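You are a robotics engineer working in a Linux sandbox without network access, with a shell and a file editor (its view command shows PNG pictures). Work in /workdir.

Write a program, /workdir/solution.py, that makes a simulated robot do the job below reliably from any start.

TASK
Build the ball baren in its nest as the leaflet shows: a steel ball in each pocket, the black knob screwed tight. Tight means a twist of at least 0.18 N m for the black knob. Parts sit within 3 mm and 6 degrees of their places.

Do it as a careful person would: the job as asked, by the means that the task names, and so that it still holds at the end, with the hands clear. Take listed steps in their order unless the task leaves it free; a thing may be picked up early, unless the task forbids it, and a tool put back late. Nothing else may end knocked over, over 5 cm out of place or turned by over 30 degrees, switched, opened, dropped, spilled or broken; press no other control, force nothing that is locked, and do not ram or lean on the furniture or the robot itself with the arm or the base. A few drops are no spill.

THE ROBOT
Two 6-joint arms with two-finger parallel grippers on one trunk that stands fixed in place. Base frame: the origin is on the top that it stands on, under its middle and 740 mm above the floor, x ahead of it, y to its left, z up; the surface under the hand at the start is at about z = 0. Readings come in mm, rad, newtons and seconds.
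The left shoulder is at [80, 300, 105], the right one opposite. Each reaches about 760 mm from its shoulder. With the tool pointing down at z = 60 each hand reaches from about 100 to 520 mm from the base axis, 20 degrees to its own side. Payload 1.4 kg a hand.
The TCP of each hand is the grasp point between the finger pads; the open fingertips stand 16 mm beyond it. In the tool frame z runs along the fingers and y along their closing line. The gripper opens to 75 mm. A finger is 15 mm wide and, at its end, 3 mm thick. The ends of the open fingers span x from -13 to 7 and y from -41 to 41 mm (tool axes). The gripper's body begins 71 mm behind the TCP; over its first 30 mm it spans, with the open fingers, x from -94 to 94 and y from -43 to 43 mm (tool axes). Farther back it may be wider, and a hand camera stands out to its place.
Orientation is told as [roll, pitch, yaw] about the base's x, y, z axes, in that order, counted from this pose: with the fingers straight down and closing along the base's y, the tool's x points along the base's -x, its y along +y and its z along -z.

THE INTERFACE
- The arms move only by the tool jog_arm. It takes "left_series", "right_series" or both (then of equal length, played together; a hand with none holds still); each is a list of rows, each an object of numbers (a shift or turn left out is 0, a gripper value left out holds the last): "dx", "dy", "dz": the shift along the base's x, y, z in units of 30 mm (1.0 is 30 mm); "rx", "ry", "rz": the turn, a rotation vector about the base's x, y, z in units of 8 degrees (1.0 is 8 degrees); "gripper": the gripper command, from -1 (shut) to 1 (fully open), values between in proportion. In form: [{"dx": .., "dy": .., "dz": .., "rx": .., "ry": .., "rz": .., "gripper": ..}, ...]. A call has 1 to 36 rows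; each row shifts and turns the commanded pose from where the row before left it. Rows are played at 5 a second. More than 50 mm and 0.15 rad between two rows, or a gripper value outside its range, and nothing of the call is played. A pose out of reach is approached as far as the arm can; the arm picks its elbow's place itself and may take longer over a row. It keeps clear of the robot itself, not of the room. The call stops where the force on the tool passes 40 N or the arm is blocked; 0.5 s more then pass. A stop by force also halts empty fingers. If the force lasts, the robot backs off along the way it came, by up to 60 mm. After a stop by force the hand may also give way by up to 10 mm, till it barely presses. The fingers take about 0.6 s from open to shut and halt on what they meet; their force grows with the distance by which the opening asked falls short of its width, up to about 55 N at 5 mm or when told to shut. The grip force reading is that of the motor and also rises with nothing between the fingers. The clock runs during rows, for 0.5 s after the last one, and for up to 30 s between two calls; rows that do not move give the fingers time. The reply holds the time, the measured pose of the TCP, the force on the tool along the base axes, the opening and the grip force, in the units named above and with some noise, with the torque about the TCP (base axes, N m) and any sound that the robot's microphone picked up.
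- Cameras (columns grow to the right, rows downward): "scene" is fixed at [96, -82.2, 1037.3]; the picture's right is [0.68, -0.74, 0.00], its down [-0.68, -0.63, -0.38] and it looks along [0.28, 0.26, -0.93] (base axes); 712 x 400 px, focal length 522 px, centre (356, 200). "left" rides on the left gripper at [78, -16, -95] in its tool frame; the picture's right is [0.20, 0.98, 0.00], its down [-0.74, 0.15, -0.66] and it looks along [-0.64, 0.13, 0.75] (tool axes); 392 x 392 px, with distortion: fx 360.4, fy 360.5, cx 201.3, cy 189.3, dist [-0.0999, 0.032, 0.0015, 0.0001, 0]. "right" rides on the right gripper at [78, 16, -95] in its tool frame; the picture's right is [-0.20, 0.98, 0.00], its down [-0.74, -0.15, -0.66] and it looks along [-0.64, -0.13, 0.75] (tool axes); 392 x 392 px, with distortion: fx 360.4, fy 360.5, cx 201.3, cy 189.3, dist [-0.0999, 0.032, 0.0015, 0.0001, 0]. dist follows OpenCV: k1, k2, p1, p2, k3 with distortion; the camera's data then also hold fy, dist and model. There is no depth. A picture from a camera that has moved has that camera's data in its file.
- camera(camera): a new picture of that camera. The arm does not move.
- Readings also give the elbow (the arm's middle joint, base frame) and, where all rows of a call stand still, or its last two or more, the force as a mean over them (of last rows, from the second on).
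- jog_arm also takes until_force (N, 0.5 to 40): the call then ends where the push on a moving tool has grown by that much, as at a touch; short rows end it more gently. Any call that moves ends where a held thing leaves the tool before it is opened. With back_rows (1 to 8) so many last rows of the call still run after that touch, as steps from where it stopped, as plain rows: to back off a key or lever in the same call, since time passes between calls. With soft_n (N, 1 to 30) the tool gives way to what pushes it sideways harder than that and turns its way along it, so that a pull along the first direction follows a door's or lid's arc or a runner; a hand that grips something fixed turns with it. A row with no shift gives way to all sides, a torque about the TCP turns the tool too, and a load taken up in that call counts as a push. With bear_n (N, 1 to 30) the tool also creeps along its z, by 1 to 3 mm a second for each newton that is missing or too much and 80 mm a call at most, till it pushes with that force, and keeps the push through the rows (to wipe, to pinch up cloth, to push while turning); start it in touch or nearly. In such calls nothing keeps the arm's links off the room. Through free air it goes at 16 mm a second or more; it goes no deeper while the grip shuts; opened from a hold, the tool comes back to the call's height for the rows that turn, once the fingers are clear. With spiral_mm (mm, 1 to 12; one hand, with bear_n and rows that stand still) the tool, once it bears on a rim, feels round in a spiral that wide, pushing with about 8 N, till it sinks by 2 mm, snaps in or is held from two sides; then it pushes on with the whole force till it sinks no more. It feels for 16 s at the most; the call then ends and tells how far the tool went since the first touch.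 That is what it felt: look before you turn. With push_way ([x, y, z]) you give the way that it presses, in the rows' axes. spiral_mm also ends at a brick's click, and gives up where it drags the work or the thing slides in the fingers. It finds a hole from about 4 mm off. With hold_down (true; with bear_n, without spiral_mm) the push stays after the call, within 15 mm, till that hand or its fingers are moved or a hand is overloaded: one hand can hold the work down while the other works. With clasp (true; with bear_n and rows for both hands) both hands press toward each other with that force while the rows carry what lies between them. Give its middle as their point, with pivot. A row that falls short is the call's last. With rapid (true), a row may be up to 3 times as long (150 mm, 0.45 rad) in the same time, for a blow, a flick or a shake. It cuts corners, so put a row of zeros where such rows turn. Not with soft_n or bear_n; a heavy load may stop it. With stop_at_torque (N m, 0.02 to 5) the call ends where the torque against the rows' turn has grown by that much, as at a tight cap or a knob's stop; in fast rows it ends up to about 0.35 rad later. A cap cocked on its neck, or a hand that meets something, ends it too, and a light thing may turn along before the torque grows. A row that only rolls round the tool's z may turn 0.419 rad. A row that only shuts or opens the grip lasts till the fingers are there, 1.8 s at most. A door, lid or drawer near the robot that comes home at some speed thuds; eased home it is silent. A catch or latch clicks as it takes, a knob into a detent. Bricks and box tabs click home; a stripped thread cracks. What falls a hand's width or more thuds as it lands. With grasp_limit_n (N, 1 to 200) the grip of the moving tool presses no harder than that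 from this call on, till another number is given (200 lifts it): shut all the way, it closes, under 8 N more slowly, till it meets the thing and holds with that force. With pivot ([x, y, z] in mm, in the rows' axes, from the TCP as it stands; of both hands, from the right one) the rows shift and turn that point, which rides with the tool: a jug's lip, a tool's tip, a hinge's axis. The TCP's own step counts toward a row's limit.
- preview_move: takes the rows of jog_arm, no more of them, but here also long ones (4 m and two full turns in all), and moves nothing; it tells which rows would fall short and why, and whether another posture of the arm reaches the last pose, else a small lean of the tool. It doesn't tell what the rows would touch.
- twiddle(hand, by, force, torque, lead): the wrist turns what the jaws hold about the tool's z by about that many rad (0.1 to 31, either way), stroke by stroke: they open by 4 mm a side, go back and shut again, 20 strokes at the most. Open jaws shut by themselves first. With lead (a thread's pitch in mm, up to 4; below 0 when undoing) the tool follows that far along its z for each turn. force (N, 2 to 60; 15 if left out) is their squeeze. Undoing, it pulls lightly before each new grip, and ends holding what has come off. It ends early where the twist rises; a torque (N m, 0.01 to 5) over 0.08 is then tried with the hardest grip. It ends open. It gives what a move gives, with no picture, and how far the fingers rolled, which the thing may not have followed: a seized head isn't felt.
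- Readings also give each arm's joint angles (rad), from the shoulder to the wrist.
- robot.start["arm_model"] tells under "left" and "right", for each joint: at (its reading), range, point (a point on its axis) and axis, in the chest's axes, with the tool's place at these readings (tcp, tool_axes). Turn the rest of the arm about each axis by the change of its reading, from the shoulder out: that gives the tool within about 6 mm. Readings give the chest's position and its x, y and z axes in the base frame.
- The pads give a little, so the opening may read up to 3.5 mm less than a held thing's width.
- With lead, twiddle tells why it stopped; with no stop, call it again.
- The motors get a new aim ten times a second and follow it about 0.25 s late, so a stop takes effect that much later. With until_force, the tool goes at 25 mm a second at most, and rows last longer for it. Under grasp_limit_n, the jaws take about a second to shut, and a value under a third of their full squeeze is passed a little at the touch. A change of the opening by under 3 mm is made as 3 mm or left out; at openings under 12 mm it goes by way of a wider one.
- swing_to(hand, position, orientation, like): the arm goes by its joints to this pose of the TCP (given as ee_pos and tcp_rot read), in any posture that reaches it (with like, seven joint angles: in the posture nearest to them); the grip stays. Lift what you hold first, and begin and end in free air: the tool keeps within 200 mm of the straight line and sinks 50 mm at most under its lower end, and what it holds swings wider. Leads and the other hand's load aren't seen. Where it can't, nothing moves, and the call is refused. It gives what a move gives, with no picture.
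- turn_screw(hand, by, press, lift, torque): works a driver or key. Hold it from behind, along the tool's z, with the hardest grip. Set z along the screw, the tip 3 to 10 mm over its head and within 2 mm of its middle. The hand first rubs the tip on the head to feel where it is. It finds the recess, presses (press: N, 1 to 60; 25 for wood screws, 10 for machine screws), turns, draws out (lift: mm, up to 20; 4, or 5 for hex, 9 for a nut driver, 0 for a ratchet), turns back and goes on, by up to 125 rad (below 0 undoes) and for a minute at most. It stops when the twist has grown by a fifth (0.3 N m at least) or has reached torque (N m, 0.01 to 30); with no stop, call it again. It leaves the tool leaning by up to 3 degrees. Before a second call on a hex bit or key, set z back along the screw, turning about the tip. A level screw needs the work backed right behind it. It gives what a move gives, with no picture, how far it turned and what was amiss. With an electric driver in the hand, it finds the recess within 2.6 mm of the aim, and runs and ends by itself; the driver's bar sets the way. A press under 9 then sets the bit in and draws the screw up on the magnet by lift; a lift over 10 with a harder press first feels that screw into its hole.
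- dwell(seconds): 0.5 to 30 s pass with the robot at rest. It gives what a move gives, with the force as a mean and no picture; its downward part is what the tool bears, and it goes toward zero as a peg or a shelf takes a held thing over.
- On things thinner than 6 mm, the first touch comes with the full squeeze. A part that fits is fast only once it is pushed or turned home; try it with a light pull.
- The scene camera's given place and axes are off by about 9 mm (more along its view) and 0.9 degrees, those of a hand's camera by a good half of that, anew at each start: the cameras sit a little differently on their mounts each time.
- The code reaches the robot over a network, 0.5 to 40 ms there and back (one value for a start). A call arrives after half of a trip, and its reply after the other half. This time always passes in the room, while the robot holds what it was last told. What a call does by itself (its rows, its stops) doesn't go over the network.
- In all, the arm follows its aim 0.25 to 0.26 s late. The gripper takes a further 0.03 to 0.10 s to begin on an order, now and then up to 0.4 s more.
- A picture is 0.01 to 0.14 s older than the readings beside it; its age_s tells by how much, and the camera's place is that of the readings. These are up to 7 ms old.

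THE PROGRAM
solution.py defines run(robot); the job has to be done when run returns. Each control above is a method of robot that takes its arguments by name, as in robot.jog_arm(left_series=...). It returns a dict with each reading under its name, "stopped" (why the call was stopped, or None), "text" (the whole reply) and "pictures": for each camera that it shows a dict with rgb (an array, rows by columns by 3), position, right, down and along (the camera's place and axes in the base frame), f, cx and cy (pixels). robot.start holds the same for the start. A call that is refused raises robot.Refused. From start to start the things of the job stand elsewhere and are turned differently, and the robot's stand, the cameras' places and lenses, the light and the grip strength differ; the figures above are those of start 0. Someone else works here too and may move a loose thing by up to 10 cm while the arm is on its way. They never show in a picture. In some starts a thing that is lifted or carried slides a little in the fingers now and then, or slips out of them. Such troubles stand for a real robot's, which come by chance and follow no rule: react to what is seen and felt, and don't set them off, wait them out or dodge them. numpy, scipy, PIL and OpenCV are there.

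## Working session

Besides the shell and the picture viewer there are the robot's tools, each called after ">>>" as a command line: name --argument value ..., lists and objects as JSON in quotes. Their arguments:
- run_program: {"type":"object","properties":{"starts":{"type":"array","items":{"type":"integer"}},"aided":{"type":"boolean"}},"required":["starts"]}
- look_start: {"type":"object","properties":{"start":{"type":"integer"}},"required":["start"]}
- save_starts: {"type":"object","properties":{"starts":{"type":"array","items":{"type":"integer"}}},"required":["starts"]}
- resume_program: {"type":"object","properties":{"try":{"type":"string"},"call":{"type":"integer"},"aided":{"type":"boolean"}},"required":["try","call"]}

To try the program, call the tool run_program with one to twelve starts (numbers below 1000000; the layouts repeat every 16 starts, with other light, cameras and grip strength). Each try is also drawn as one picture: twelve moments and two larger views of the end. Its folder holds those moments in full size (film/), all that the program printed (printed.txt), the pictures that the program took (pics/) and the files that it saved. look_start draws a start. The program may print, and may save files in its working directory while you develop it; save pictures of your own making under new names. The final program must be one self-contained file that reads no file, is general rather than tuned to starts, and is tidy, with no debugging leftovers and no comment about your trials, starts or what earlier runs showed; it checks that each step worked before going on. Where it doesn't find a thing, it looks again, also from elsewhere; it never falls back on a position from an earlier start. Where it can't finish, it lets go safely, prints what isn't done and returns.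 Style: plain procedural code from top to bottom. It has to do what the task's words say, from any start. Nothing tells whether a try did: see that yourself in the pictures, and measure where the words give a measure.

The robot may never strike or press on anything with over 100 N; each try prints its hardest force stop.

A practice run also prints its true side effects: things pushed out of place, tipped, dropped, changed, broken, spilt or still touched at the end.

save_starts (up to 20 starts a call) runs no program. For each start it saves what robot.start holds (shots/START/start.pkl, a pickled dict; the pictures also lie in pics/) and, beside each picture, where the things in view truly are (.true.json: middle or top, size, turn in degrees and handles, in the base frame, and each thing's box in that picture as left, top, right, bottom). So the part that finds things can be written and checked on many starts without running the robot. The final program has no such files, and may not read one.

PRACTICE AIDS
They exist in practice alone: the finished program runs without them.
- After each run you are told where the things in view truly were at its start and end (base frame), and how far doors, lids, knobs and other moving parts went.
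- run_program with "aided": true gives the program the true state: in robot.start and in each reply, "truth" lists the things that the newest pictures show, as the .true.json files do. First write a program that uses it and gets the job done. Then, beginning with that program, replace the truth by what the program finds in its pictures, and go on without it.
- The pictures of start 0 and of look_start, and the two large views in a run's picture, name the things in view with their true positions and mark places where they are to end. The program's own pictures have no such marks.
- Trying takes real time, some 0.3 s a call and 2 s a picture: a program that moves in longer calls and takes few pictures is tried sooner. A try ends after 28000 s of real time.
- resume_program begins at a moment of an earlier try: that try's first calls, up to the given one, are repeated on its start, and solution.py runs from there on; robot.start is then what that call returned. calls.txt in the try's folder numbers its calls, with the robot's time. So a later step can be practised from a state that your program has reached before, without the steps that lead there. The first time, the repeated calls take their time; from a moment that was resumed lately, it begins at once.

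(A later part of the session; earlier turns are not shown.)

```bash
cd /workdir; sed -n 620,1130p solution.py
```

```text
    pose = slide_search(view, poses, PLATE_EDGES[::2], reach)[0]
    return fit_edges(view, pose, lambda _: PLATE_EDGES, [20, 20, 20, 8, 8, 8], (6, 4, 3, 2, 2, 1.5, 1.5))


def search_plate(view):
    """The best match of the plate anywhere in a picture, and its quality."""
    spots = on_level(view, np.transpose(grid([80, 196, 312], [70, 170, 270])), PLATE_Z)
    found = [fit_plate(view, frame(origin=spot), 60, (-15, 0, 15), (0.86, 0.93, 1, 1.07, 1.14))
             for spot in spots if norm(spot - view['pose'][:3, 3]) < 520]
    return max(found + [(None, 0.0)], key=lambda match: match[1])


def note_plate(job, arm, view, guess):
    """Keeps a picture's measurement of the plate for the arm's calibration."""
    pose, quality = fit_plate(view, guess, 45, (-6, -3, 0, 3, 6), (0.94, 1, 1.06))
    if quality <= 0.6:
        pose, quality = search_plate(view)
    if quality > 0.6:
        arm['plate_views'].append((view['joints'], view['reading'], inv(view['pose']) @ pose))
    return quality > 0.6


def plate_outlooks(job, arm, count):
    """Poses that show the plate from postures as unlike as can be, in a short order."""
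    plate = job['plate'][:3, 3]
    side, distance, height, yaw, lean, roll = grid(np.arange(-90, 91, 30), [40, 100, 160, 220], [115, 150, 190],
                                                   [-15, 0, 15], [-5, 10, 25], [-15, 0, 15])
    heading = bearing(arm, plate) + side
    spots = np.c_[plate[0] - distance * np.cos(rad(heading)), plate[1] - distance * np.sin(rad(heading)), height]
    poses = frame(attitude(heading + yaw, lean, roll), spots)
    seen = place(inv(poses @ camera_mount(arm)), [plate])[:, 0]
    column, row = project(arm['lens'], seen).T
    poses = poses[(np.abs(column - 196) < 70) & (row > 60) & (row < 125) & (seen[:, 2] < 330)]
    poses = poses[room_around(job, place(poses, hand_points(arm, 75)), posts_but(job)).min(1) > 22]
    joints, miss = solve(arm, poses, margin=0.08)
    poses, joints = poses[miss < 0.5], joints[miss < 0.5] * [2, 1, 1, 1, 1.5, 0.7]
    chosen = [norm(joints - joints.mean(0), axis=1).argmin()]
    while len(chosen) < count:
        chosen.append(norm(joints[:, None] - joints[chosen], axis=2).min(1).argmax())
    order = [chosen.pop(0)]
    while chosen:
        order.append(chosen.pop(norm(joints[chosen] - joints[order[-1]], axis=1).argmin()))
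    return poses[order]


def find_fingers(arm, views):
    """Measures the open fingers' edges; the brighter values of many pictures leave them on an even ground."""
    view = make_view(np.percentile([v['rgb'] for v in views], 85, axis=0), arm['lens'], arm['mount'])
    view['free'][-40:] = 0
    edges = finger_edges(75)
    pose = slide_search(view, nearer_and_farther(view, frame(), np.arange(0.84, 1.17, 0.02)), edges, 45)[0]
    pose, quality = fit_edges(view, pose, lambda _: edges, [10, 10, 10, 1, 1, 1], (8, 6, 4, 3, 2, 2))
    pixels, normals = edge_pixels(view, pose, edges)
    offsets, weights = nearest_edges(view, pixels, normals, 2)
    arm['finger_view'] = (edges[:, :3], pixels + offsets[:, None] * normals, normals * np.sqrt(weights)[:, None])
    return quality


def fit_arm(job, arm, plate_spread):
    """Finds the arm's errors that make all its pictures agree; returns how far they still disagree (mm)."""
    joints, readings, seen = map(np.array, zip(*arm['plate_views']))

    def plate_at(values):
        return job['plate'] @ nudge([values[24], values[25], 0, 0, 0, values[26]])

    def plate_misses(values):
        found = inv(plate_at(values)) @ correction(arm, joints, values[:24]) @ readings @ nudge(values[MOUNT]) @ seen
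        return np.c_[found[:, :3, 3], np.degrees(turn_vector(found[:, :3, :3])) / 0.3]

    def misses(values):
        parts = [plate_misses(values).ravel() / 0.5, values / np.r_[ERROR_SPREAD, plate_spread]]
        if arm['finger_view'] is not None:
            points, pixels, normals = arm['finger_view']
            expected = project(arm['lens'], place(inv(arm['mount'] @ nudge(values[MOUNT])), points))
            parts.append(((expected - pixels) * normals).sum(1) / 1.5)
        return np.concatenate(parts)

    values = least_squares(misses, np.r_[arm['errors'], 0, 0, 0], x_scale=np.r_[ERROR_SPREAD, plate_spread],
                           loss='soft_l1', f_scale=2, max_nfev=60).x
    spread = np.median(norm(plate_misses(values)[:, :3], axis=1))
    arm['errors'], job['plate'] = values[:24], plate_at(values)
    job['board'] = job['plate'][:3, :3]
    return spread


def survey(job, arm, headings, reach, height, lean):
    """Pictures from these headings, counted outward; the right arm keeps away from the wall."""
    views = []
    for heading in dict.fromkeys(np.minimum(headings, 60 if arm['side'] > 0 else 15)):
        travel(job, arm, outlook(arm, heading * arm['side'], reach, height, lean))
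        views.append(look(job, arm))
    return views


def calibrate(job, arm, views, plate_spread):
    """Learns where this arm's hand and camera truly are, from pictures of the plate and of its fingers."""
    for count in (10, 14):
        for goal in plate_outlooks(job, arm, count):
            travel(job, arm, goal)
            views.append(look(job, arm))
            if note_plate(job, arm, views[-1], job['plate']) and len(arm['plate_views']) in (1, 3):
                fit_arm(job, arm, plate_spread)
        if len(arm['plate_views']) >= 7 and find_fingers(arm, views) > 0.4 and fit_arm(job, arm, plate_spread) < 2:
            return
    raise Trouble('the pictures of the plate do not tell where the %s hand is' % arm['name'])


def get_bearings(job):
    """Finds the plate, calibrates both arms on it and returns pictures of the whole work place."""
    views = {arm['name']: [] for arm in job['arms']}
    for headings, reach in (((-65, -30, 5, 40), 220), ((-80, -48, -15, 20), 290), ((-85, -55, -25, 10), 150)):
        for arm in job['arms']:
            views[arm['name']] += survey(job, arm, headings, reach, 170, 5)
        pose, quality = max((search_plate(view) for view in sum(views.values(), [])), key=lambda match: match[1])
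        if quality > 0.65:
            break
    else:
        raise Trouble('the ball plate was not found')
    job['plate'] = frame(turn(UP * np.arctan2(pose[1, 0], pose[0, 0])), [pose[0, 3], pose[1, 3], PLATE_Z])
    job['board'] = job['plate'][:3, :3]
    for arm, plate_spread in zip(job['arms'], ([40, 40, 10], [0.01, 0.01, 0.01])):
        calibrate(job, arm, views[arm['name']], plate_spread)
        learn_wood(job, arm, [posed(arm, view) for view in views[arm['name']]])
        views[arm['name']] += survey(job, arm, (-75, -35, 5, 45), 170, 112, -14)
    return sum(views.values(), [])


# ---------------------------------------------------------------- the parts

# Each part is round about its z. profile: (radius, height) from its underside up; bore: its hole's radius;
# width and floor: where it is gripped and the height that the fingertips stay above; squeeze: the grip (N).
PARTS = {
    'ball': {'profile': np.array([[3, -8], [8, -3], [8, 3], [3, 8.0]]), 'bore': 0, 'width': 16, 'floor': -7, 'squeeze': 20},
    'disc': {'profile': np.array([[43, 0], [43, 4], [12, 4], [12, 14.0]]), 'bore': 4.3, 'width': 24, 'floor': 4, 'squeeze': 40},
    'ring': {'profile': np.array([[25, 0], [25, 10.0]]), 'bore': 12.5, 'width': 50, 'floor': 0, 'squeeze': 25},
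    'cover': {'profile': np.array([[51, 0], [51, 20], [20, 28], [20, 37.0]]), 'bore': 4.3, 'width': 40, 'floor': 28, 'squeeze': 40},
    'collar': {'profile': np.array([[12, 0], [12, 8.0]]), 'bore': 4.3, 'width': 24, 'floor': 0, 'squeeze': 40},
    'knob': {'profile': np.array([[13, 0], [13, 14.5], [21.2, 17.6], [21.2, 28], [12, 31.0]]), 'bore': 4.2, 'width': 43,
             'floor': 12, 'squeeze': 40},
}


def outline(kind, eye):
    """The edges of a part that are seen from this place in its own axes."""
    if kind == 'ball':
        distance, way = norm(eye), unit(eye)
        rim = ring_edge(BALL_RADIUS * np.sqrt(1 - (BALL_RADIUS / distance) ** 2), BALL_RADIUS ** 2 / distance, 32)
        axes = upright(way)
        return np.c_[rim[:, :3] @ axes.T, rim[:, 3:] @ axes.T]
    profile, bore = PARTS[kind]['profile'], PARTS[kind]['bore']
    top = profile[-1, 1]
    edges = [polygon_edge(12, radius, height, 3) if kind == 'knob' and radius > 15
             else ring_edge(radius, height, int(16 + radius)) for radius, height in profile[:4]]
    if kind != 'knob' or eye[2] < 0:
        edges.append(ring_edge(bore, top if eye[2] > 0 else 0, int(12 + bore)))
    heading, distance = np.arctan2(eye[1], eye[0]), np.hypot(eye[0], eye[1])
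    for (r0, z0), (r1, z1) in zip(profile[:-1], profile[1:]):
        grazing = (r0 + (r1 - r0) * (eye[2] - z0) / max(z1 - z0, 1e-6)) / (distance + 1e-6)
        for angle in heading + np.arccos(grazing) * np.array([-1, 1]) if abs(grazing) < 1 else ():
            way = np.array([np.cos(angle), np.sin(angle), 0])
            edges.append(line_edge(r0 * way + z0 * UP, r1 * way + z1 * UP, int((z1 - z0) / 3)))
    edges = np.vstack(edges)
    return edges[~hidden_by(kind, edges[:, :3], eye)]


def hidden_by(kind, points, eye, steps=np.geomspace(1, 70, 16)):
    """Which points a part hides from the eye, all in the part's own axes."""
    profile = PARTS[kind]['profile']
    sight = points[:, None] + unit(eye - points)[:, None] * steps[:, None]
    radius, height = np.hypot(sight[..., 0], sight[..., 1]), sight[..., 2]
    solid = radius < np.interp(height, profile[:, 1] + 1e-3 * np.arange(len(profile)), profile[:, 0]) - 0.1
    return (solid & (radius > PARTS[kind]['bore'] + 0.1) & (height > 0.1) & (height < profile[-1, 1] - 0.1)).any(1)


def upright(axis):
    """The smallest turn that brings z onto this axis."""
    swing = np.cross(UP, axis) + [1e-9, 0, 0]
    return turn(swing / norm(swing, axis=-1, keepdims=True) * np.arccos(np.clip(axis[..., 2:], -1, 1)))


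# ---------------------------------------------------------------- the work in its nest

# Heights of each part's underside: where it meets the tight spot of its way down, and where it comes to rest.
ENTRY_AND_SEAT = {'disc': (75, 28), 'ring': (42, 32), 'cover': (57, 23), 'collar': (75, 60), 'knob': (75, 68)}
STACK = list(ENTRY_AND_SEAT)
OVER_STUD = STUD_Z + 9


def on_stud(job, height, turns=0.0):
    return job['plate'] @ frame(turn(np.multiply.outer(rad(turns), UP)), (height - PLATE_Z) * UP)


def work_edges(kinds, eye):
    """The edges of the plate with these parts on it that are seen from this place in the plate's axes."""
    edges = PLATE_EDGES
    for kind in kinds:
        lift = (ENTRY_AND_SEAT[kind][1] - PLATE_Z) * UP
        hidden = hidden_by(kind, edges[:, :3] - lift, eye - lift, np.arange(1, 70, 1.5))
        edges = np.vstack([edges[~hidden], outline(kind, eye - lift) + np.r_[lift, 0, 0, 0]])
    return edges


def mask_part(view, kind, pose):
    """The picture with a part at this pose left out."""
    hull = cv2.convexHull(np.round(pixels_of(view, place(pose, rim_points(kind, 30)))).astype(np.int32))
    hidden = cv2.dilate(cv2.fillConvexPoly(np.zeros(view['free'].shape, np.uint8), hull, 1), np.ones((9, 9), np.uint8))
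    return dict(view, free=view['free'] * (hidden == 0))


def locate_work(job, view, kinds=()):
    """Follows the plate, which shifts with the board and turns a little in its nest; returns its pose as seen."""
    edges = work_edges(kinds, (inv(job['plate']) @ view['pose'])[:3, 3])
    for reach in (8, 40):
        pose = slide_search(view, [job['plate'] @ nudge([0, 0, 0, 0, 0, spin]) for spin in (-2, 0, 2)], edges, reach)[0]
        ways = on_level(view, pixels_of(view, [pose[:3, 3]]), PLATE_Z)
        pose = frame(job['plate'][:3, :3], ways[0])
        pose, quality = fit_edges(view, pose, lambda _: edges, [5, 5, 0.7, 0.3, 0.3, 3], (5, 4, 3, 2, 2, 1.5))
        if quality > 0.4:
            job['plate'] = frame(turn(UP * np.arctan2(pose[1, 0], pose[0, 0])), [pose[0, 3], pose[1, 3], PLATE_Z])
            return pose
    return job['plate']


# ---------------------------------------------------------------- finding things

# Colours as logarithms against the board's wood (red over green, blue over green, brightness), and their spread.
TINTS = {'disc': ([-0.14, 0.21, 0.35], [0.05, 0.07, 0.3]), 'ring': ([0.68, 0.14, -0.85], [0.16, 0.12, 0.7]),
         'cover': ([0.17, -0.18, -0.25], [0.045, 0.07, 0.6]), 'collar': ([0.05, -0.43, -0.3], [0.07, 0.11, 0.7]),
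         'knob': ([-0.15, 0.27, -1.25], [0.09, 0.11, 0.36])}


def learn_wood(job, arm, views):
    x, y = grid(np.arange(-105, 156, 10), np.arange(-330, 331, 10))
    points = place(job['plate'], np.c_[x, y, 0 * x + BOARD_Z - PLATE_Z][np.hypot(x, y) > 75])
    colours = [sample(v['image'], pixels)[sample(v['free'], pixels) > 0.9] for v in views for pixels in [pixels_of(v, points)]]
    arm['wood'] = np.median(np.vstack(colours), axis=0)


def evidence(view, kind):
    """For each pixel, how much it looks like this part; for a ball, like the white glint on its top."""
    if kind not in view:
        logs = np.log(view['image'] / view['arm']['wood']).astype(np.float32)
        tints = np.dstack([logs[..., 0] - logs[..., 1], logs[..., 2] - logs[..., 1], logs[..., 1]])
        if kind == 'ball':
            lines = [np.eye(15), np.eye(15)[::-1], np.ones((1, 21)), np.ones((21, 1))]
            ground = np.max([cv2.morphologyEx(logs[..., 2], cv2.MORPH_OPEN, line.astype(np.uint8)) for line in lines], 0)
            white = np.clip(tints[..., 1] / 0.08 - 1, 0, 1) * np.clip((logs[..., 2] + 0.5) / 0.5, 0, 1)
            view[kind] = np.clip((logs[..., 2] - ground - 0.1) / 0.5, 0, 1) * white * view['free']
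        else:
            mean, spread = np.float32(TINTS[kind])
            view[kind] = np.exp(-0.5 * (((tints - mean) / spread) ** 2).sum(2)) * view['free']
    return view[kind]


def ground_height(job, points):
    """The height of the table, the board, the nest or the work under each point."""
    from_plate = norm(points[..., :2] - job['plate'][:2, 3], axis=-1)
    ground = np.select([from_plate < 51, from_plate < 66, off_board(job, points) < 0], [PLATE_Z, 19.5, BOARD_Z], TABLE_Z)
    for kind in job['mounted']:
        for radius, height in PARTS[kind]['profile']:
            ground = np.maximum(ground, (from_plate < radius) * (ENTRY_AND_SEAT[kind][1] + height))
    return ground


def glints(view, middles):
    """Where balls with these middles mirror the lamps above them."""
    return pixels_of(view, middles + BALL_RADIUS * unit(unit(view['pose'][:3, 3] - middles) + UP))


def likely_places(job, views, kind):
    """Middles of what looks like this part in the pictures laid over each other, best first, with their scores."""
    step, (radius, height) = 2.5, PARTS[kind]['profile'].max(0)
    xs, ys = np.arange(20, 640, step), np.arange(-480, 680, step)
    points = np.stack(np.broadcast_arrays(xs[:, None], ys, 0), -1)
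    points[..., 2] = ground_height(job, points)
    usable = (room_over_ground(job, points + 4 * UP) > 0) & (norm(points[..., :2], axis=-1) > 80)
    usable &= room_between(posts_but(job, job, *job['things']), points + 4 * UP) > 0
    points[..., 2] += BALL_RADIUS if kind == 'ball' else 0.6 * height
    total, weights = np.zeros(usable.shape, np.float32), np.zeros(usable.shape, np.float32)
    for view in views:
        local = place(inv(view['pose']), points)
        near = (local[..., 2] < 480) & (np.abs(local[..., :2]).max(-1) < 0.62 * local[..., 2])
        pixels = glints(view, points[near]) if kind == 'ball' else pixels_of(view, points[near])
        image = cv2.dilate(evidence(view, kind), np.ones((7, 7))) if kind == 'ball' else evidence(view, kind)
        weight = sample(view['free'], pixels) * np.minimum(250 / local[near][:, 2], 1.2) ** 3
        total[near] += weight * sample(image, pixels)
        weights[near] += weight
    fused = total / (weights + 0.1) * usable
    inner, outer = (cv2.GaussianBlur(fused, (0, 0), share * radius / step) for share in ((0.25, 2) if kind == 'ball' else (0.5, 1.6)))
    scores = (inner - outer) * usable
    peaks = (scores >= cv2.dilate(scores, np.ones((int(radius / step) * 2 + 1,) * 2))) & (scores > 0.06)
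    middles = points[peaks] - (0 if kind == 'ball' else 0.1 * height) * UP
    on_work = job['filled'].all() and kind == STACK[len(job['mounted'])] and kind != 'cover'
    taken = (distances(middles, place(job['plate'], np.vstack([POCKETS, np.zeros(3)]))).min(1) < 10 if kind == 'ball'
             else distances(middles, job['plate'][None, :3, 3])[:, 0] < (0 if on_work else 60))
    return sorted(zip(middles[~taken], scores[peaks][~taken]), key=lambda found: -found[1])


def cone(tilt, count):
    angles = np.arange(count) * 2 * np.pi / count
    return list(np.c_[np.sin(rad(tilt)) * np.cos(angles), np.sin(rad(tilt)) * np.sin(angles), np.cos(rad(tilt)) + 0 * angles])


def resting_poses(job, kind, middle, reach):
    """The ways in which a part may lie about here, each with its odds and how far a fit may take it (mm, degrees)."""
    radius, height = PARTS[kind]['profile'].max(0)
    around = np.vstack([middle + ring_edge(r, 0, 12)[:, :3] for r in (0, reach / 2, reach + (kind != 'ball') * radius)])
    levels = np.unique(ground_height(job, around))
    if kind == 'ball':
        return [(frame(origin=[*middle[:2], level + BALL_RADIUS]), 0, [1, 1, 0.1, 0.1, 0.1, 0.1]) for level in levels]
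    flat, toppled, tilted = [4, 4, 0.5, 0.1, 0.1, 5], [4, 4, 0.5, 1, 1, 8], [4, 4, 2, 5, 5, 5]
    ways = [([UP], levels, 0, flat)]
    if kind == 'knob':
        ways += [([-UP], levels, -0.01, flat), (cone(60, 24) + cone(97, 24), levels, -0.03, toppled)]
    else:
        ways += [(cone(8, 6) + cone(17, 12) + cone(26, 12), levels[:-1], -0.05, tilted)]
    poses = []
    for axes, heights, odds, spread in ways:
        for axis in axes:
            origin, lowest = middle - axis * height / 2, place(frame(upright(axis)), rim_points(kind))[:, 2].min()
            poses += [(frame(upright(axis), [*origin[:2], level - lowest]), odds, tilted if level > PLATE_Z else spread)
                      for level in heights]
    return poses


def rim_points(kind, count=12):
    return np.vstack([ring_edge(radius, height, count)[:, :3] for radius, height in PARTS[kind]['profile']])


def colour_match(view, kind, pose, shifts):
    """How well the colours agree with the part at this pose, for each of its shifts."""
    if kind == 'ball':
        size = int(6 * view['lens']['f'] / norm(view['pose'][:3, 3] - pose[:3, 3])) | 1
        spread = cv2.dilate(evidence(view, kind), cv2.getStructuringElement(cv2.MORPH_ELLIPSE, (size, size)))
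        return 1.3 * sample(cv2.blur(spread, (size // 2, size // 2)), glints(view, pose[:3, 3] + shifts))
    pixels = pixels_of(view, place(pose, rim_points(kind) * [0.75, 0.75, 0.9]) + shifts[:, None])
    return sample(evidence(view, kind), pixels).sum(1) / np.maximum(sample(view['free'], pixels).sum(1), pixels.shape[1] / 2)


def match(view, kind, pose, shifts=np.zeros((1, 3))):
    """How well the picture's edges and colours agree with the part at this pose, for each of its shifts."""
    edges = outline(kind, (inv(pose) @ view['pose'])[:3, 3])
    normals = edge_pixels(view, pose, edges)[1]
    wanted = np.c_[normals[:, 0] ** 2 - normals[:, 1] ** 2, 2 * normals[:, 0] * normals[:, 1]]
    pixels = pixels_of(view, place(pose, edges[:, :3]) + shifts[:, None])
    free = sample(view['free'], pixels)
    agreement = ((sample(view['grain'], pixels) * wanted).sum(2) * free).sum(1) / np.maximum(free.sum(1), 0.6 * len(edges))
    detail = len(edges) / 85 if kind == 'knob' else 1
    return 0.25 + (agreement - 0.25) * detail + 0.4 * colour_match(view, kind, pose, shifts)


def best_shift(view, kind, pose, reach, ways=np.eye(3)[:2]):
    """Slides a part along two ways to where it matches best; returns the score and the pose."""
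    step = norm(view['pose'][:3, 3] - pose[:3, 3]) / 150
    across = np.arange(-(reach // step), reach // step + 1) * step
    shifts = np.transpose(grid(across, across)) @ ways
    scores = match(view, kind, pose, shifts)
    return scores.max(), shifted(pose, shifts[scores.argmax()])


def best_fit(view, kind, pose, spread, rounds=1):
    """Fits a part to the picture's edges, in whichever turn about its axis matches best."""
    reaches = (3, 2, 2, 1.5) if kind == 'ball' else (6, 4, 3, 2, 2, 1.5)
    fits = [pose @ nudge([0, 0, 0, 0, 0, spin]) for spin in ((0, 10, 20) if kind == 'knob' else (0,))]
    for _ in range(rounds):
        fits = [fit_edges(view, fit, lambda at: outline(kind, (inv(at) @ view['pose'])[:3, 3]), spread, reaches)[0] for fit in fits]
        reaches = reaches[-4:]
    return max(((match(view, kind, fit)[0], fit) for fit in fits), key=lambda found: found[0])


def measure(job, views, kind, middle, reach):
    """The best match of a part within reach (mm) of this middle, placed by a clear and late picture."""
    def merit(matches, odds):
        scores, poses = zip(*matches)
        scatter = norm(np.ptp([pose[:3, 3] for pose in poses], axis=0))
        return np.mean(scores) + odds - 0.02 * max(scatter - 2, 0) - 0.02 * min(unsupported(job, kind, poses[-1]), 6)

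    tried = [([best_shift(view, kind, pose, reach) for view in views], odds, spread)
             for pose, odds, spread in resting_poses(job, kind, middle, reach)]
    tried.sort(key=lambda way: -merit(*way[:2]))
    fitted = [([best_fit(view, kind, pose, spread) for view, (_, pose) in zip(views, matches)], odds)
              for matches, odds, spread in tried[:5]]
    matches, odds = max(fitted, key=lambda way: merit(*way))
    scores, poses = zip(*matches)
    return {'kind': kind, 'pose': poses[np.argmax(scores + 0.1 * np.arange(len(views)))], 'score': merit(matches, odds)}


def unsupported(job, kind, pose):
    """How far a part at this pose would float above the ground or reach into it (mm)."""
    if kind == 'ball':
        points = pose[:3, 3] + np.vstack([ring_edge(r, -np.sqrt(64 - r * r), 12)[:, :3] for r in (1.5, 4, 6)])
    else:
        points = place(pose, np.vstack([rim_points(kind) * [share, share, 1] for share in (0.5, 0.75, 1)]))
    gaps = np.maximum(points[:, 2] - ground_height(job, points), -np.abs(off_board(job, points)))
    return max(abs(gaps.min()) - 1, 0)


def distances(points, others):
    return norm(points[:, None, :2] - others[None, :, :2], axis=2)


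def clearest(views, kind, middle, count):
    """The pictures that show most of a part at this place, and from nearest."""
    rim = middle + ring_edge(PARTS[kind]['profile'][:, 0].max(), 0, 16)[:, :3]
    worth = [sample(view['free'], pixels_of(view, rim)).mean() / norm(view['pose'][:3, 3] - middle) for view in views]
    return [views[i] for i in np.argsort(worth)[-count:] if worth[i] >= 0.5 * max(worth)]


def doubts(job, kind, middle):
    """How often such a thing was looked for here in vain."""
    return sum(other == kind and norm(middle - spot) < 12 for other, spot in job['not_found_at'])


def without_seated_balls(job, view):
    view = {key: value for key, value in view.items() if key != 'ball'}
    for middle in place(job['plate'], POCKETS - 3 * UP)[job['filled']]:
        if place(inv(view['pose']), [middle])[0, 2] > 60:
            view = mask_part(view, 'ball', frame(origin=middle))
    return view


def take_stock(job, views):
    """Lists the loose balls and parts that these pictures show."""
    job['things'] = []
    for kind in STACK[len(job['mounted']):]:
        found = [measure(job, clearest(views, kind, middle, 2), kind, middle, 25)
                 for middle, _ in likely_places(job, views, kind)[:5 if kind == 'knob' else 3]]
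        found.sort(key=lambda thing: thing['score'] - 0.15 * doubts(job, kind, middle_of(thing)))
        job['things'] += [thing for thing in found if thing['score'] > 0.5 and norm(middle_of(thing)[:2]) > 80][-1:]
    parts = [(middle_of(thing)[:2], *size) for thing in job['things'] for size in bulk(thing)]
    for middle, score in likely_places(job, [without_seated_balls(job, view) for view in views], 'ball'):
        sure = score > (0.55 if doubts(job, 'ball', middle) else 0.2)
        if sure and room_between(parts, middle) > 0 and len(loose(job, 'ball')) < sum(~job['filled']):
            job['things'].append({'kind': 'ball', 'pose': frame(origin=middle), 'score': score})


def loose(job, kind):
    return [thing for thing in job['things'] if thing['kind'] == kind]


def forget(job, thing):
    job['things'] = [other for other in job['things'] if other is not thing]


def look_again(job):
    """Surveys the work place anew, from other places each time."""
    job['surveys'] += 1
    twist, views = (0, 12, -12)[job['surveys'] % 3], []
    for arm in sorted(job['arms'], key=lambda arm: arm['parked']):
        ready_fingers(job, arm, 75)
        views += survey(job, arm, np.array([-75, -50, -25, 0, 30]) + twist, 300 + twist, 165, 5)
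        views += survey(job, arm, np.array([45, 5, -35, -70]) - twist, 170, 112, -14 + abs(twist))
        views += survey(job, arm, np.array([-65, -10, 45]) + twist, 130, 112, -36)
    take_stock(job, views)


# ---------------------------------------------------------------- taking and carrying

SWINGS, LEANS = grid(np.arange(-105, 106, 15), np.arange(-40, 41, 5))
PLAIN_COSTS = 0.15 * np.abs(LEANS - 6) + 0.02 * np.abs(SWINGS)
KNOB_RIM = 22.8


def axis_of(thing):
    return UP if thing['kind'] == 'ball' else thing['pose'][:3, 2]


def tilt_of(axis):
    return np.degrees(np.arccos(np.clip(axis[..., 2], -1, 1)))


def toppled(thing):
    return thing['kind'] == 'knob' and tilt_of(axis_of(thing)) > 35


def holds_on(thing, yaw, lean, roll=0.0):
    """Tool poses that grip a thing across its axis, with the fingertips just clear of what is under them."""
    if toppled(thing):
        rotation, rim = attitude(yaw, lean), place(thing['pose'], [KNOB_RIM * UP])[0]
        return frame(rotation, rim - rotation @ (FINGERTIPS - 4.5 * UP))
    rotation, square = (upright(axis_of(thing)) @ attitude(yaw, angle, roll) for angle in (lean, 0.0))
    rise = PARTS[thing['kind']]['floor'] + 1 + 5.5 * np.abs(np.sin(rad(lean))) + 14 * np.abs(np.sin(rad(roll)))
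    return frame(rotation, thing['pose'][:3, 3] - np.asarray(rise)[..., None] * square[..., 2] - rotation @ FINGERTIPS)


def yaws_for(job, arm, thing):
    """The headings to take a thing from, in step with the board's edges or with the knob's flats."""
    yaws, axis = bearing(arm, middle_of(thing)) + SWINGS, axis_of(thing)
    way, step = job['board'][:, 0], 15
    if thing['kind'] == 'knob':
        way, step = (axis, 180) if abs(axis[2]) < 0.8 else (thing['pose'][:3, 0], 30)
    heading = np.degrees(np.arctan2(way[1], way[0]))
    return heading + step * np.round((yaws - heading) / step)


def hold_costs(job, arm, poses, width, posts, rises=(0, 30)):
    """How awkward each tool pose is: crowded, far out or near the joints' limits; infinite where it cannot be taken."""
    points = place(poses, hand_points(arm, width))
    ground = room_over_ground(job, points)
    high = hand_points(arm, width)[:, 2] < -40
    room = np.minimum(room_between(posts, points).min(-1), ground[:, high].min(-1) - 6)
    costs = 2 * np.maximum(7 - room, 0) + 8 * np.maximum(2 - room, 0) + 20 * np.maximum(0.5 - ground.min(-1), 0)
    costs += 1.5 * np.maximum(7 - np.maximum(off_board(job, points), points[..., 2] - BOARD_Z).min(-1), 0)
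    costs += 0.5 * np.maximum(crowding(arm, poses) - 20, 0)
    for rise in rises:
        joints, miss = solve(arm, shifted(poses, rise * UP))
        slack = np.minimum(joints - arm['range'][:, 0], arm['range'][:, 1] - joints).min(-1)
        stretch = np.maximum(1.3 - joints[..., 2], 0)
        costs = costs + np.where(miss < 0.5, 15 * np.maximum(0.2 - slack, 0) + 3 * stretch, np.inf)
    return costs
```

```bash
cd /workdir; sed -n 1130,1480p solution.py
```

```text
def plan_hold(job, thing, onward):
    """The best arm, yaw, lean and roll to take a thing with; onward(arm) adds the cost of what follows."""
    plans, kind, middle = [], thing['kind'], middle_of(thing)
    for arm in job['arms']:
        rolls = (0, -8, 8, -15, 15) if kind == 'ball' and reach_to(arm, middle) < 125 else (0,)
        yaws, leans = (np.tile(angles, len(rolls)) for angles in (yaws_for(job, arm, thing), LEANS))
        rolls = np.repeat(rolls, len(LEANS))
        poses = holds_on(thing, yaws, leans, rolls)
        costs = hold_costs(job, arm, poses, PARTS[kind]['width'] + 14, posts_but(job, thing))
        costs += np.resize(PLAIN_COSTS + (0 if toppled(thing) else onward(arm)), len(costs))
        costs += 0.01 * reach_to(arm, middle) + arm['parked']
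        if kind == 'ball':
            costs += 3 * np.maximum(place(inv(poses), [middle])[:, 0, 2] + 4.5 - TIP, 0)
        if toppled(thing):
            askew = np.degrees(np.arccos(np.clip(-poses[:, :3, 2] @ axis_of(thing), -1, 1)))
            costs += 2 * np.maximum(askew - LEANS.max() + 5, 0)
        for name, spot, yaw in job['failed_holds']:
            costs += 15 * (name == arm['name']) * (norm(spot - middle) < 12) * (np.abs(yaws - yaw) < 25)
        best = cheapest(job, arm, poses, costs, 30)
        if best is not None:
            plans.append((costs[best], arm, yaws[best], leans[best], rolls[best]))
    return min(plans, key=lambda plan: plan[0])[1:] if plans else None


def look_at(job, arm, middle, distance, yaw, lean):
    """A picture with this place above the fingertips, taken as near to this yaw and lean as the arm allows."""
    yaws = bearing(arm, middle) + SWINGS
    rotations = attitude(yaws, LEANS)
    spot = arm['mount'][:3, 3] * [1, 0, 1] + distance * np.array([-np.sin(rad(29)), 0, np.cos(rad(29))])
    poses = frame(rotations, middle - rotations @ spot)
    costs = hold_costs(job, arm, poses, arm['opening'], [(at, r + 5, top + 5) for at, r, top in posts_but(job)], (0,))
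    costs += 0.1 * np.abs(yaws - yaw) + 0.1 * np.abs(LEANS - lean)
    best = cheapest(job, arm, poses, costs)
    if best is not None:
        travel(job, arm, poses[best])
    return look(job, arm)


def off_middle(job, thing):
    return norm(middle_of(thing)[:2] - job['plate'][:2, 3])


def examine(job, arm, thing, yaw, lean):
    """Looks at a thing from close by and notes where it lies; tells whether it is there."""
    kind, middle = thing['kind'], middle_of(thing)
    radius = PARTS[kind]['profile'][:, 0].max()
    aside = -55 * np.sign(yaw - bearing(arm, middle) + 1e-6)
    on_a_step = np.ptp(ground_height(job, middle + ring_edge(14, 0, 12)[:, :3])) > 0
    swings = (-aside, aside, 0) if kind == 'knob' else (aside, 0) if on_a_step else (0,)
    ready_fingers(job, arm, PARTS[kind]['width'] + 14)
    if kind != 'ball' and off_middle(job, thing) < 13:
        thing.update(find_on_stud(job, arm, kind) or {'score': 0})
        return thing['score'] > 0
    views = [look_at(job, arm, middle, 145 + radius, yaw + swing, lean) for swing in swings]
    needed = 0.8 if kind == 'ball' and not doubts(job, kind, middle) else 0.65
    for reach in (9, 30):
        found = measure(job, [without_seated_balls(job, view) for view in views] if kind == 'ball' else views, kind, middle, reach)
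        if kind == 'ball' and in_a_pocket(job, views[-1], middle_of(found)):
            read_pockets(job, views[-1])
        elif found['score'] > needed and (reach > 9 or norm(middle_of(found) - middle) < 8):
            thing.update(found)
            return True
    return False


def holding(job, arm, kind):
    return 0.8 * PARTS[kind]['width'] - 1 < width_now(job, arm) < PARTS[kind]['width'] + 4


def eased(job, arm, thing, hold):
    """The hold, for a ball set off a little along the pads if that gives the fingers more room."""
    offsets = np.array([0, -2, 2, -3.3, 3.3]) * (thing['kind'] == 'ball')
    poses = shifted(hold, np.multiply.outer(offsets, unit(hold[:3, 0] * [1, 1, 0])))
    costs = hold_costs(job, arm, poses, PARTS[thing['kind']]['width'] + 14, posts_but(job, thing))
    return poses[(costs + 0.6 * np.abs(offsets)).argmin()]


def grasp(job, arm, thing, hold):
    """Comes down on a thing and grips it; returns its pose in the tool's axes, or None with the hand drawn back."""
    kind = thing['kind']
    clear = max(top for _, top in bulk(thing)) + 12
    ready_fingers(job, arm, PARTS[kind]['width'] + 14)
    if not travel(job, arm, shifted(hold, (clear - place(hold, [FINGERTIPS])[0, 2]) * UP)):
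        return None
    settle(job, arm, shifted(hold, (clear - 6 - place(hold, [FINGERTIPS])[0, 2]) * UP), 2.5, 2)
    move(job, arm, shifted(hold, 2 * UP), 4, until_force=12)
    if settle(job, arm, hold, 1.0, 4) < 3:
        squeeze(job, arm, PARTS[kind]['squeeze'], 14 * abs(hold[2, 1]) * (kind == 'ball'))
        if holding(job, arm, kind):
            grip = inv(tool_now(job, arm)) @ thing['pose']
            return shifted(grip, -place(inv(tool_now(job, arm)), [middle_of(thing)])[0] * [0, 1, 0])
    set_opening(job, arm, PARTS[kind]['width'] + 14)
    rise(job, arm, clear)
    return None


def fetch(job, kind, onward):
    """Finds a thing of this kind and lifts it; returns the arm and the grip, or None after a miss."""
    if not loose(job, kind):
        look_again(job)
    if not loose(job, kind):
        return None
    thing = loose(job, kind)[0]
    plan = plan_hold(job, thing, onward)
    for _ in range(3):
        if plan is None or not examine(job, plan[0], thing, *plan[1:3]):
            job['not_found_at'].append((kind, middle_of(thing)))
            return forget(job, thing)
        seen_by, plan = plan[0], plan_hold(job, thing, onward)
        if plan is not None and plan[0] is seen_by:
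            break
    if plan is None:
        return forget(job, thing)
    arm = plan[0]
    grip = grasp(job, arm, thing, eased(job, arm, thing, holds_on(thing, *plan[1:])))
    if grip is not None:
        arm['load'] = (kind, grip)
        lift = OVER_STUD - thing['pose'][2, 3] if off_middle(job, thing) < 66 else 20
        rise(job, arm, place(tool_now(job, arm), [FINGERTIPS])[0, 2] + lift)
        if holding(job, arm, kind):
            forget(job, thing)
            return arm, grip
    else:
        job['failed_holds'].append((arm['name'], middle_of(thing), plan[1]))
    thing['misses'] = thing.get('misses', 0) + 1
    if thing['misses'] >= 3:
        job['not_found_at'].append((kind, middle_of(thing)))
        forget(job, thing)
    return None


def squeeze(job, arm, force, sink=0.0):
    """Shuts the grip; a rolled hand sinks meanwhile, since its lower finger rises as it closes."""
    arm['opening'] = 0.0
    if sink > 0.5:
        play(job, arm, [{'dz': -sink / 30}, {}])
    play(job, arm, [{'gripper': -1.0}] + [{}] * 5, grasp_limit_n=force)


# ---------------------------------------------------------------- the balls

def pocket_holds(job, arm, pocket, ball_in_tool):
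    """Tool poses that hold a ball over a pocket with the fingertips just clear of the plate, and their costs."""
    spot = place(job['plate'], POCKETS)[pocket]
    rotations = attitude(bearing(arm, spot) + SWINGS, LEANS)
    poses = frame(rotations, spot - rotations @ ball_in_tool)
    poses[:, 2, 3] += PLATE_Z + 1.5 - place(poses, [[-6, 0, TIP], [5, 0, TIP]])[:, :, 2].min(1)
    posts = posts_but(job, job) + [(job['plate'][:2, 3], 4, STUD_Z), (job['plate'][:2, 3], 12, 28)]
    posts += [(other[:2], 6, 27.5) for other in place(job['plate'], POCKETS)[job['filled']]]
    return poses, hold_costs(job, arm, poses, 24, posts, (0, 30)) + PLAIN_COSTS


def in_a_pocket(job, view, middle):
    """Whether the ball that a picture shows at this place is one of those in the pockets."""
    ways = unit(np.vstack([middle, place(job['plate'], POCKETS - 3 * UP)]) - view['pose'][:3, 3])
    return norm(ways[1:] - ways[0], axis=1).min() * norm(middle - view['pose'][:3, 3]) < 3.5


def read_pockets(job, view):
    """Notes which pockets hold a ball, of those that this picture leaves no doubt about; returns those."""
    middles = place(locate_work(job, view), POCKETS - 3 * UP)
    sight = middles[:, None] + (view['pose'][:3, 3] - middles)[:, None] * np.linspace(0, 1, 120)[:, None]
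    hidden = room_between([(job['plate'][:2, 3], 4, STUD_Z)], sight).min(1) < 8
    rims = pixels_of(view, middles[:, None] + ring_edge(6, 6, 8)[:, :3])
    shine = colour_match(view, 'ball', frame(), middles)
    roundness = np.array([best_shift(view, 'ball', frame(origin=middle), 1.6)[0] for middle in middles])
    full, empty = (shine > 0.55) | (roundness > 0.85), (shine < 0.3) & (roundness < 0.7)
    shown = ~hidden & (sample(view['free'], rims).min(1) > 0.9) & (full | empty)
    job['filled'][shown] = full[shown]
    return shown


def check_pockets(job, arm):
    """Looks at the plate till each pocket has been seen."""
    ready_fingers(job, arm, 75)
    middle, seen = job['plate'][:3, 3], np.zeros(len(POCKETS), bool)
    for swing in (-35, 35, 0, 70):
        seen |= read_pockets(job, look_at(job, arm, middle, 215, bearing(arm, middle) + swing, 10))
        if seen.all():
            return


def put_ball(job):
    """Brings one ball to an empty pocket."""
    first = np.argmin(job['filled'])
    taken = fetch(job, 'ball', lambda arm: min(pocket_holds(job, arm, first, FINGERTIPS - 6 * UP)[1].min(), 60))
    if taken is None:
        return
    arm, grip = taken
    while holding(job, arm, 'ball'):
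        options = [(pocket, *pocket_holds(job, arm, pocket, grip[:3, 3])) for pocket in np.flatnonzero(~job['filled'])]
        if not any(np.isfinite(costs).any() for _, _, costs in options):
            return set_aside(job, arm, 'ball', grip)
        pocket, poses, costs = min(options, key=lambda option: option[2].min())
        goal = poses[costs.argmin()]
        travel(job, arm, shifted(goal, 25 * UP), place(grip, rim_points('ball')))
        if not holding(job, arm, 'ball'):
            break
        move(job, arm, shifted(goal, 2 * UP), 5, until_force=12)
        job['filled'][pocket] = True
        if settle(job, arm, goal, 1.5, 3) < 3.5:
            break
        rise(job, arm, 58)
    set_opening(job, arm, 24)
    rise(job, arm, 58)
    read_pockets(job, look(job, arm))


def fill_pockets(job):
    for _ in range(24):
        put_ball(job)
        if job['filled'].all() or not loose(job, 'ball'):
            check_pockets(job, nearest_arm(job))
        if job['filled'].all():
            return
    raise Trouble('%d pockets are still empty' % sum(~job['filled']))


def nearest_arm(job):
    return min(job['arms'], key=lambda arm: reach_to(arm, job['plate'][:3, 3]) + 120 * arm['parked'])


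# ---------------------------------------------------------------- the parts on the stud

# The parts that the hand's camera cannot measure, or the wrist not turn, in a hand that leans much.
STEEP_HOLDS = ('collar', 'knob')


def stud_costs(job, arm, kind):
    """The cost of each hold at the stud; where the arm cannot use it there, that of passing the part on."""
    seat = ENTRY_AND_SEAT[kind][1]
    poses = holds_on({'kind': kind, 'pose': on_stud(job, seat)}, bearing(arm, job['plate'][:3, 3]) + SWINGS, LEANS)
    costs = hold_costs(job, arm, poses, PARTS[kind]['width'] + 10, [], (0, OVER_STUD - seat)) + 0.02 * np.abs(SWINGS)
    if kind in STEEP_HOLDS:
        costs += 2 * np.maximum(np.abs(LEANS - 5) - 10, 0)
    return np.array([min(costs[LEANS == lean].min(), 60) for lean in LEANS])


def screwing_arm(job):
    return min(job['arms'], key=lambda arm: reach_to(arm, job['plate'][:3, 3]))


def best_turn(job, arm, kind, grip, spot, rises):
    """The tool pose that holds a part upright at this spot most easily, or None."""
    poses = frame(turn(np.multiply.outer(rad(np.arange(0, 360, 10.0)), UP)), spot) @ inv(grip)
    swings = (yaw_of(poses) - bearing(arm, spot) + 180) % 360 - 180
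    costs = hold_costs(job, arm, poses, PARTS[kind]['width'] + 10, posts_but(job, job), rises) + 0.02 * np.abs(swings)
    return poses[costs.argmin()] if np.isfinite(costs.min()) else None


def measure_grip(job, arm, kind, grip):
    """How the part sits in the fingers now, in which it may have slid or swung; also notes where the work is."""
    view = look(job, arm)
    from_hand, pads = dict(view, pose=camera_mount(arm)), frame(origin=FINGERTIPS - 4 * UP)
    squash = (view['width'] + 0.5) / PARTS[kind]['width'] if kind == 'ring' else 1
    shape = inv(grip) @ np.diag([1, squash, 1, 1]) @ grip
    tried = [(*best_shift(from_hand, kind, pads @ nudge([0, 0, 0, 0, swing, 0]) @ inv(pads) @ grip @ shape, 8, np.eye(3)[::2]), swing)
             for swing in (0, -7, 7, -15, 15, -24, 24, -35, 35)]
    tried.sort(key=lambda way: 0.003 * abs(way[2]) - way[0])
    starts = [grip @ shape] + [pose for _, pose, _ in tried[:2]]
    fits = [best_fit(from_hand, kind, pose, [3, 1, 3, 1.5, 3, 1.5], 3) for pose in starts]
    score, pose = max(fits, key=lambda fit: fit[0] - 0.005 * tilt_of((inv(grip) @ fit[1] @ inv(shape))[:3, 2]))
    grip = pose @ inv(shape) if score > 0.55 else grip
    locate_work(job, mask_part(view, kind, view['tool'] @ grip), job['mounted'])
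    return grip


def underside(job, arm, grip):
    return (tool_now(job, arm) @ grip)[2, 3]


def at_height(pose, grip, height):
    return shifted(pose, (height - (pose @ grip)[2, 3]) * UP)


def dab(job, arm, lift, shift, drop):
    """Lifts, shifts and lowers the hand, always coming from one side so that the joints' play lies alike."""
    aside = 5 * unit(np.cross(UP, job['plate'][:3, 3] - foot_of(arm)))
    steps = [lift * UP / 2] * 2 + [-aside] + [(aside + np.r_[shift, 0]) / 3] * 3 + [-drop * UP / 5] * 5
    play(job, arm, rows_between(frame(origin=np.cumsum([0 * UP] + steps, axis=0))) + [{}])


def mouth_of(kind, grip):
    """The point of a held part that meets the stud or the hub first, in tool axes."""
    return place(grip, [(STUD_Z - ENTRY_AND_SEAT[kind][0]) * UP * (kind != 'ring')])[0]


def off_axis(job, arm, kind, grip):
    return place(tool_now(job, arm), [mouth_of(kind, grip)])[0, :2] - job['plate'][:2, 3]


def line_up(job, arm, kind, grip, goal):
    """Brings a held part just above where it enters and takes a last look; returns its grip."""
    entry = ENTRY_AND_SEAT[kind][0]
    if entry < STUD_Z:
        settle(job, arm, at_height(goal, grip, STUD_Z + 4), 1.5, 3, mouth_of(kind, grip))
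    move(job, arm, at_height(goal, grip, entry + 5), 5, until_force=12)
    settle(job, arm, at_height(goal, grip, entry + 3), 1.0, 4, mouth_of(kind, grip))
    dab(job, arm, 0, -off_axis(job, arm, kind, grip), 0)
    return measure_grip(job, arm, kind, grip)


def find_hole(job, arm, kind, grip):
    """Touches the part down on the likeliest places, one after the other, till it goes on."""
    entry, spots = ENTRY_AND_SEAT[kind][0], np.transpose(grid(*[np.arange(-5, 5.1, 0.5)] * 2))
    odds, lift, drop, deeper = np.exp(-norm(spots, axis=1) / 1.3), 0, underside(job, arm, grip) - entry + 5, 0
    for _ in range(16):
        dab(job, arm, lift, spots[odds.argmax()] - off_axis(job, arm, kind, grip), drop)
        while deeper < 8 and push_now(job, arm) < 8 and underside(job, arm, grip) > entry - 4.5:
            play(job, arm, [{'dz': -2 / 30}, {}])
            deeper += 2
        if not holding(job, arm, kind):
            return True
        if underside(job, arm, grip) < entry - 4:
            return kind != 'collar' or norm(off_axis(job, arm, kind, grip)) < 8
        odds *= 1 - 0.9 * np.exp(-np.square(spots - off_axis(job, arm, kind, grip)).sum(1) / 1.2)
        back = 2 * (deeper > 0)
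        lift, drop, deeper = 9 + deeper, 9 + deeper - back, deeper - back
    return False


def bring_over_stud(job, arm, kind, grip):
    """Carries a part over the stud; returns its measured grip and the tool pose that holds it on the stud's axis."""
    seat = ENTRY_AND_SEAT[kind][1]
    for measured in (False, True):
        goal = best_turn(job, arm, kind, grip, on_stud(job, seat)[:3, 3], (0, OVER_STUD - seat))
        if goal is None or kind in STEEP_HOLDS and tilt_of(-goal[:3, 2]) > 22:
            return set_aside(job, arm, kind, grip)
        travel(job, arm, at_height(goal, grip, OVER_STUD), place(grip, rim_points(kind, 30)))
        if not holding(job, arm, kind):
            return None
        if not measured:
            grip = measure_grip(job, arm, kind, grip)
    return grip, goal


def slide_on(job, arm, kind, grip, goal):
    """Lowers a held part along the stud and lets it go; keeps hold and returns False if it will not go down."""
    grip = line_up(job, arm, kind, grip, goal)
    if tilt_of((tool_now(job, arm) @ grip)[:3, 2]) > 5 or not find_hole(job, arm, kind, grip):
        return False
    seat, entered = ENTRY_AND_SEAT[kind][1], tool_now(job, arm)
    for _ in range(3):
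        if underside(job, arm, grip) > seat + 1.2:
            move(job, arm, at_height(entered, grip, seat - 1), 3, until_force=10)
    set_opening(job, arm, PARTS[kind]['width'] + 10)
    rise(job, arm, STUD_Z + 10)
    return True
```

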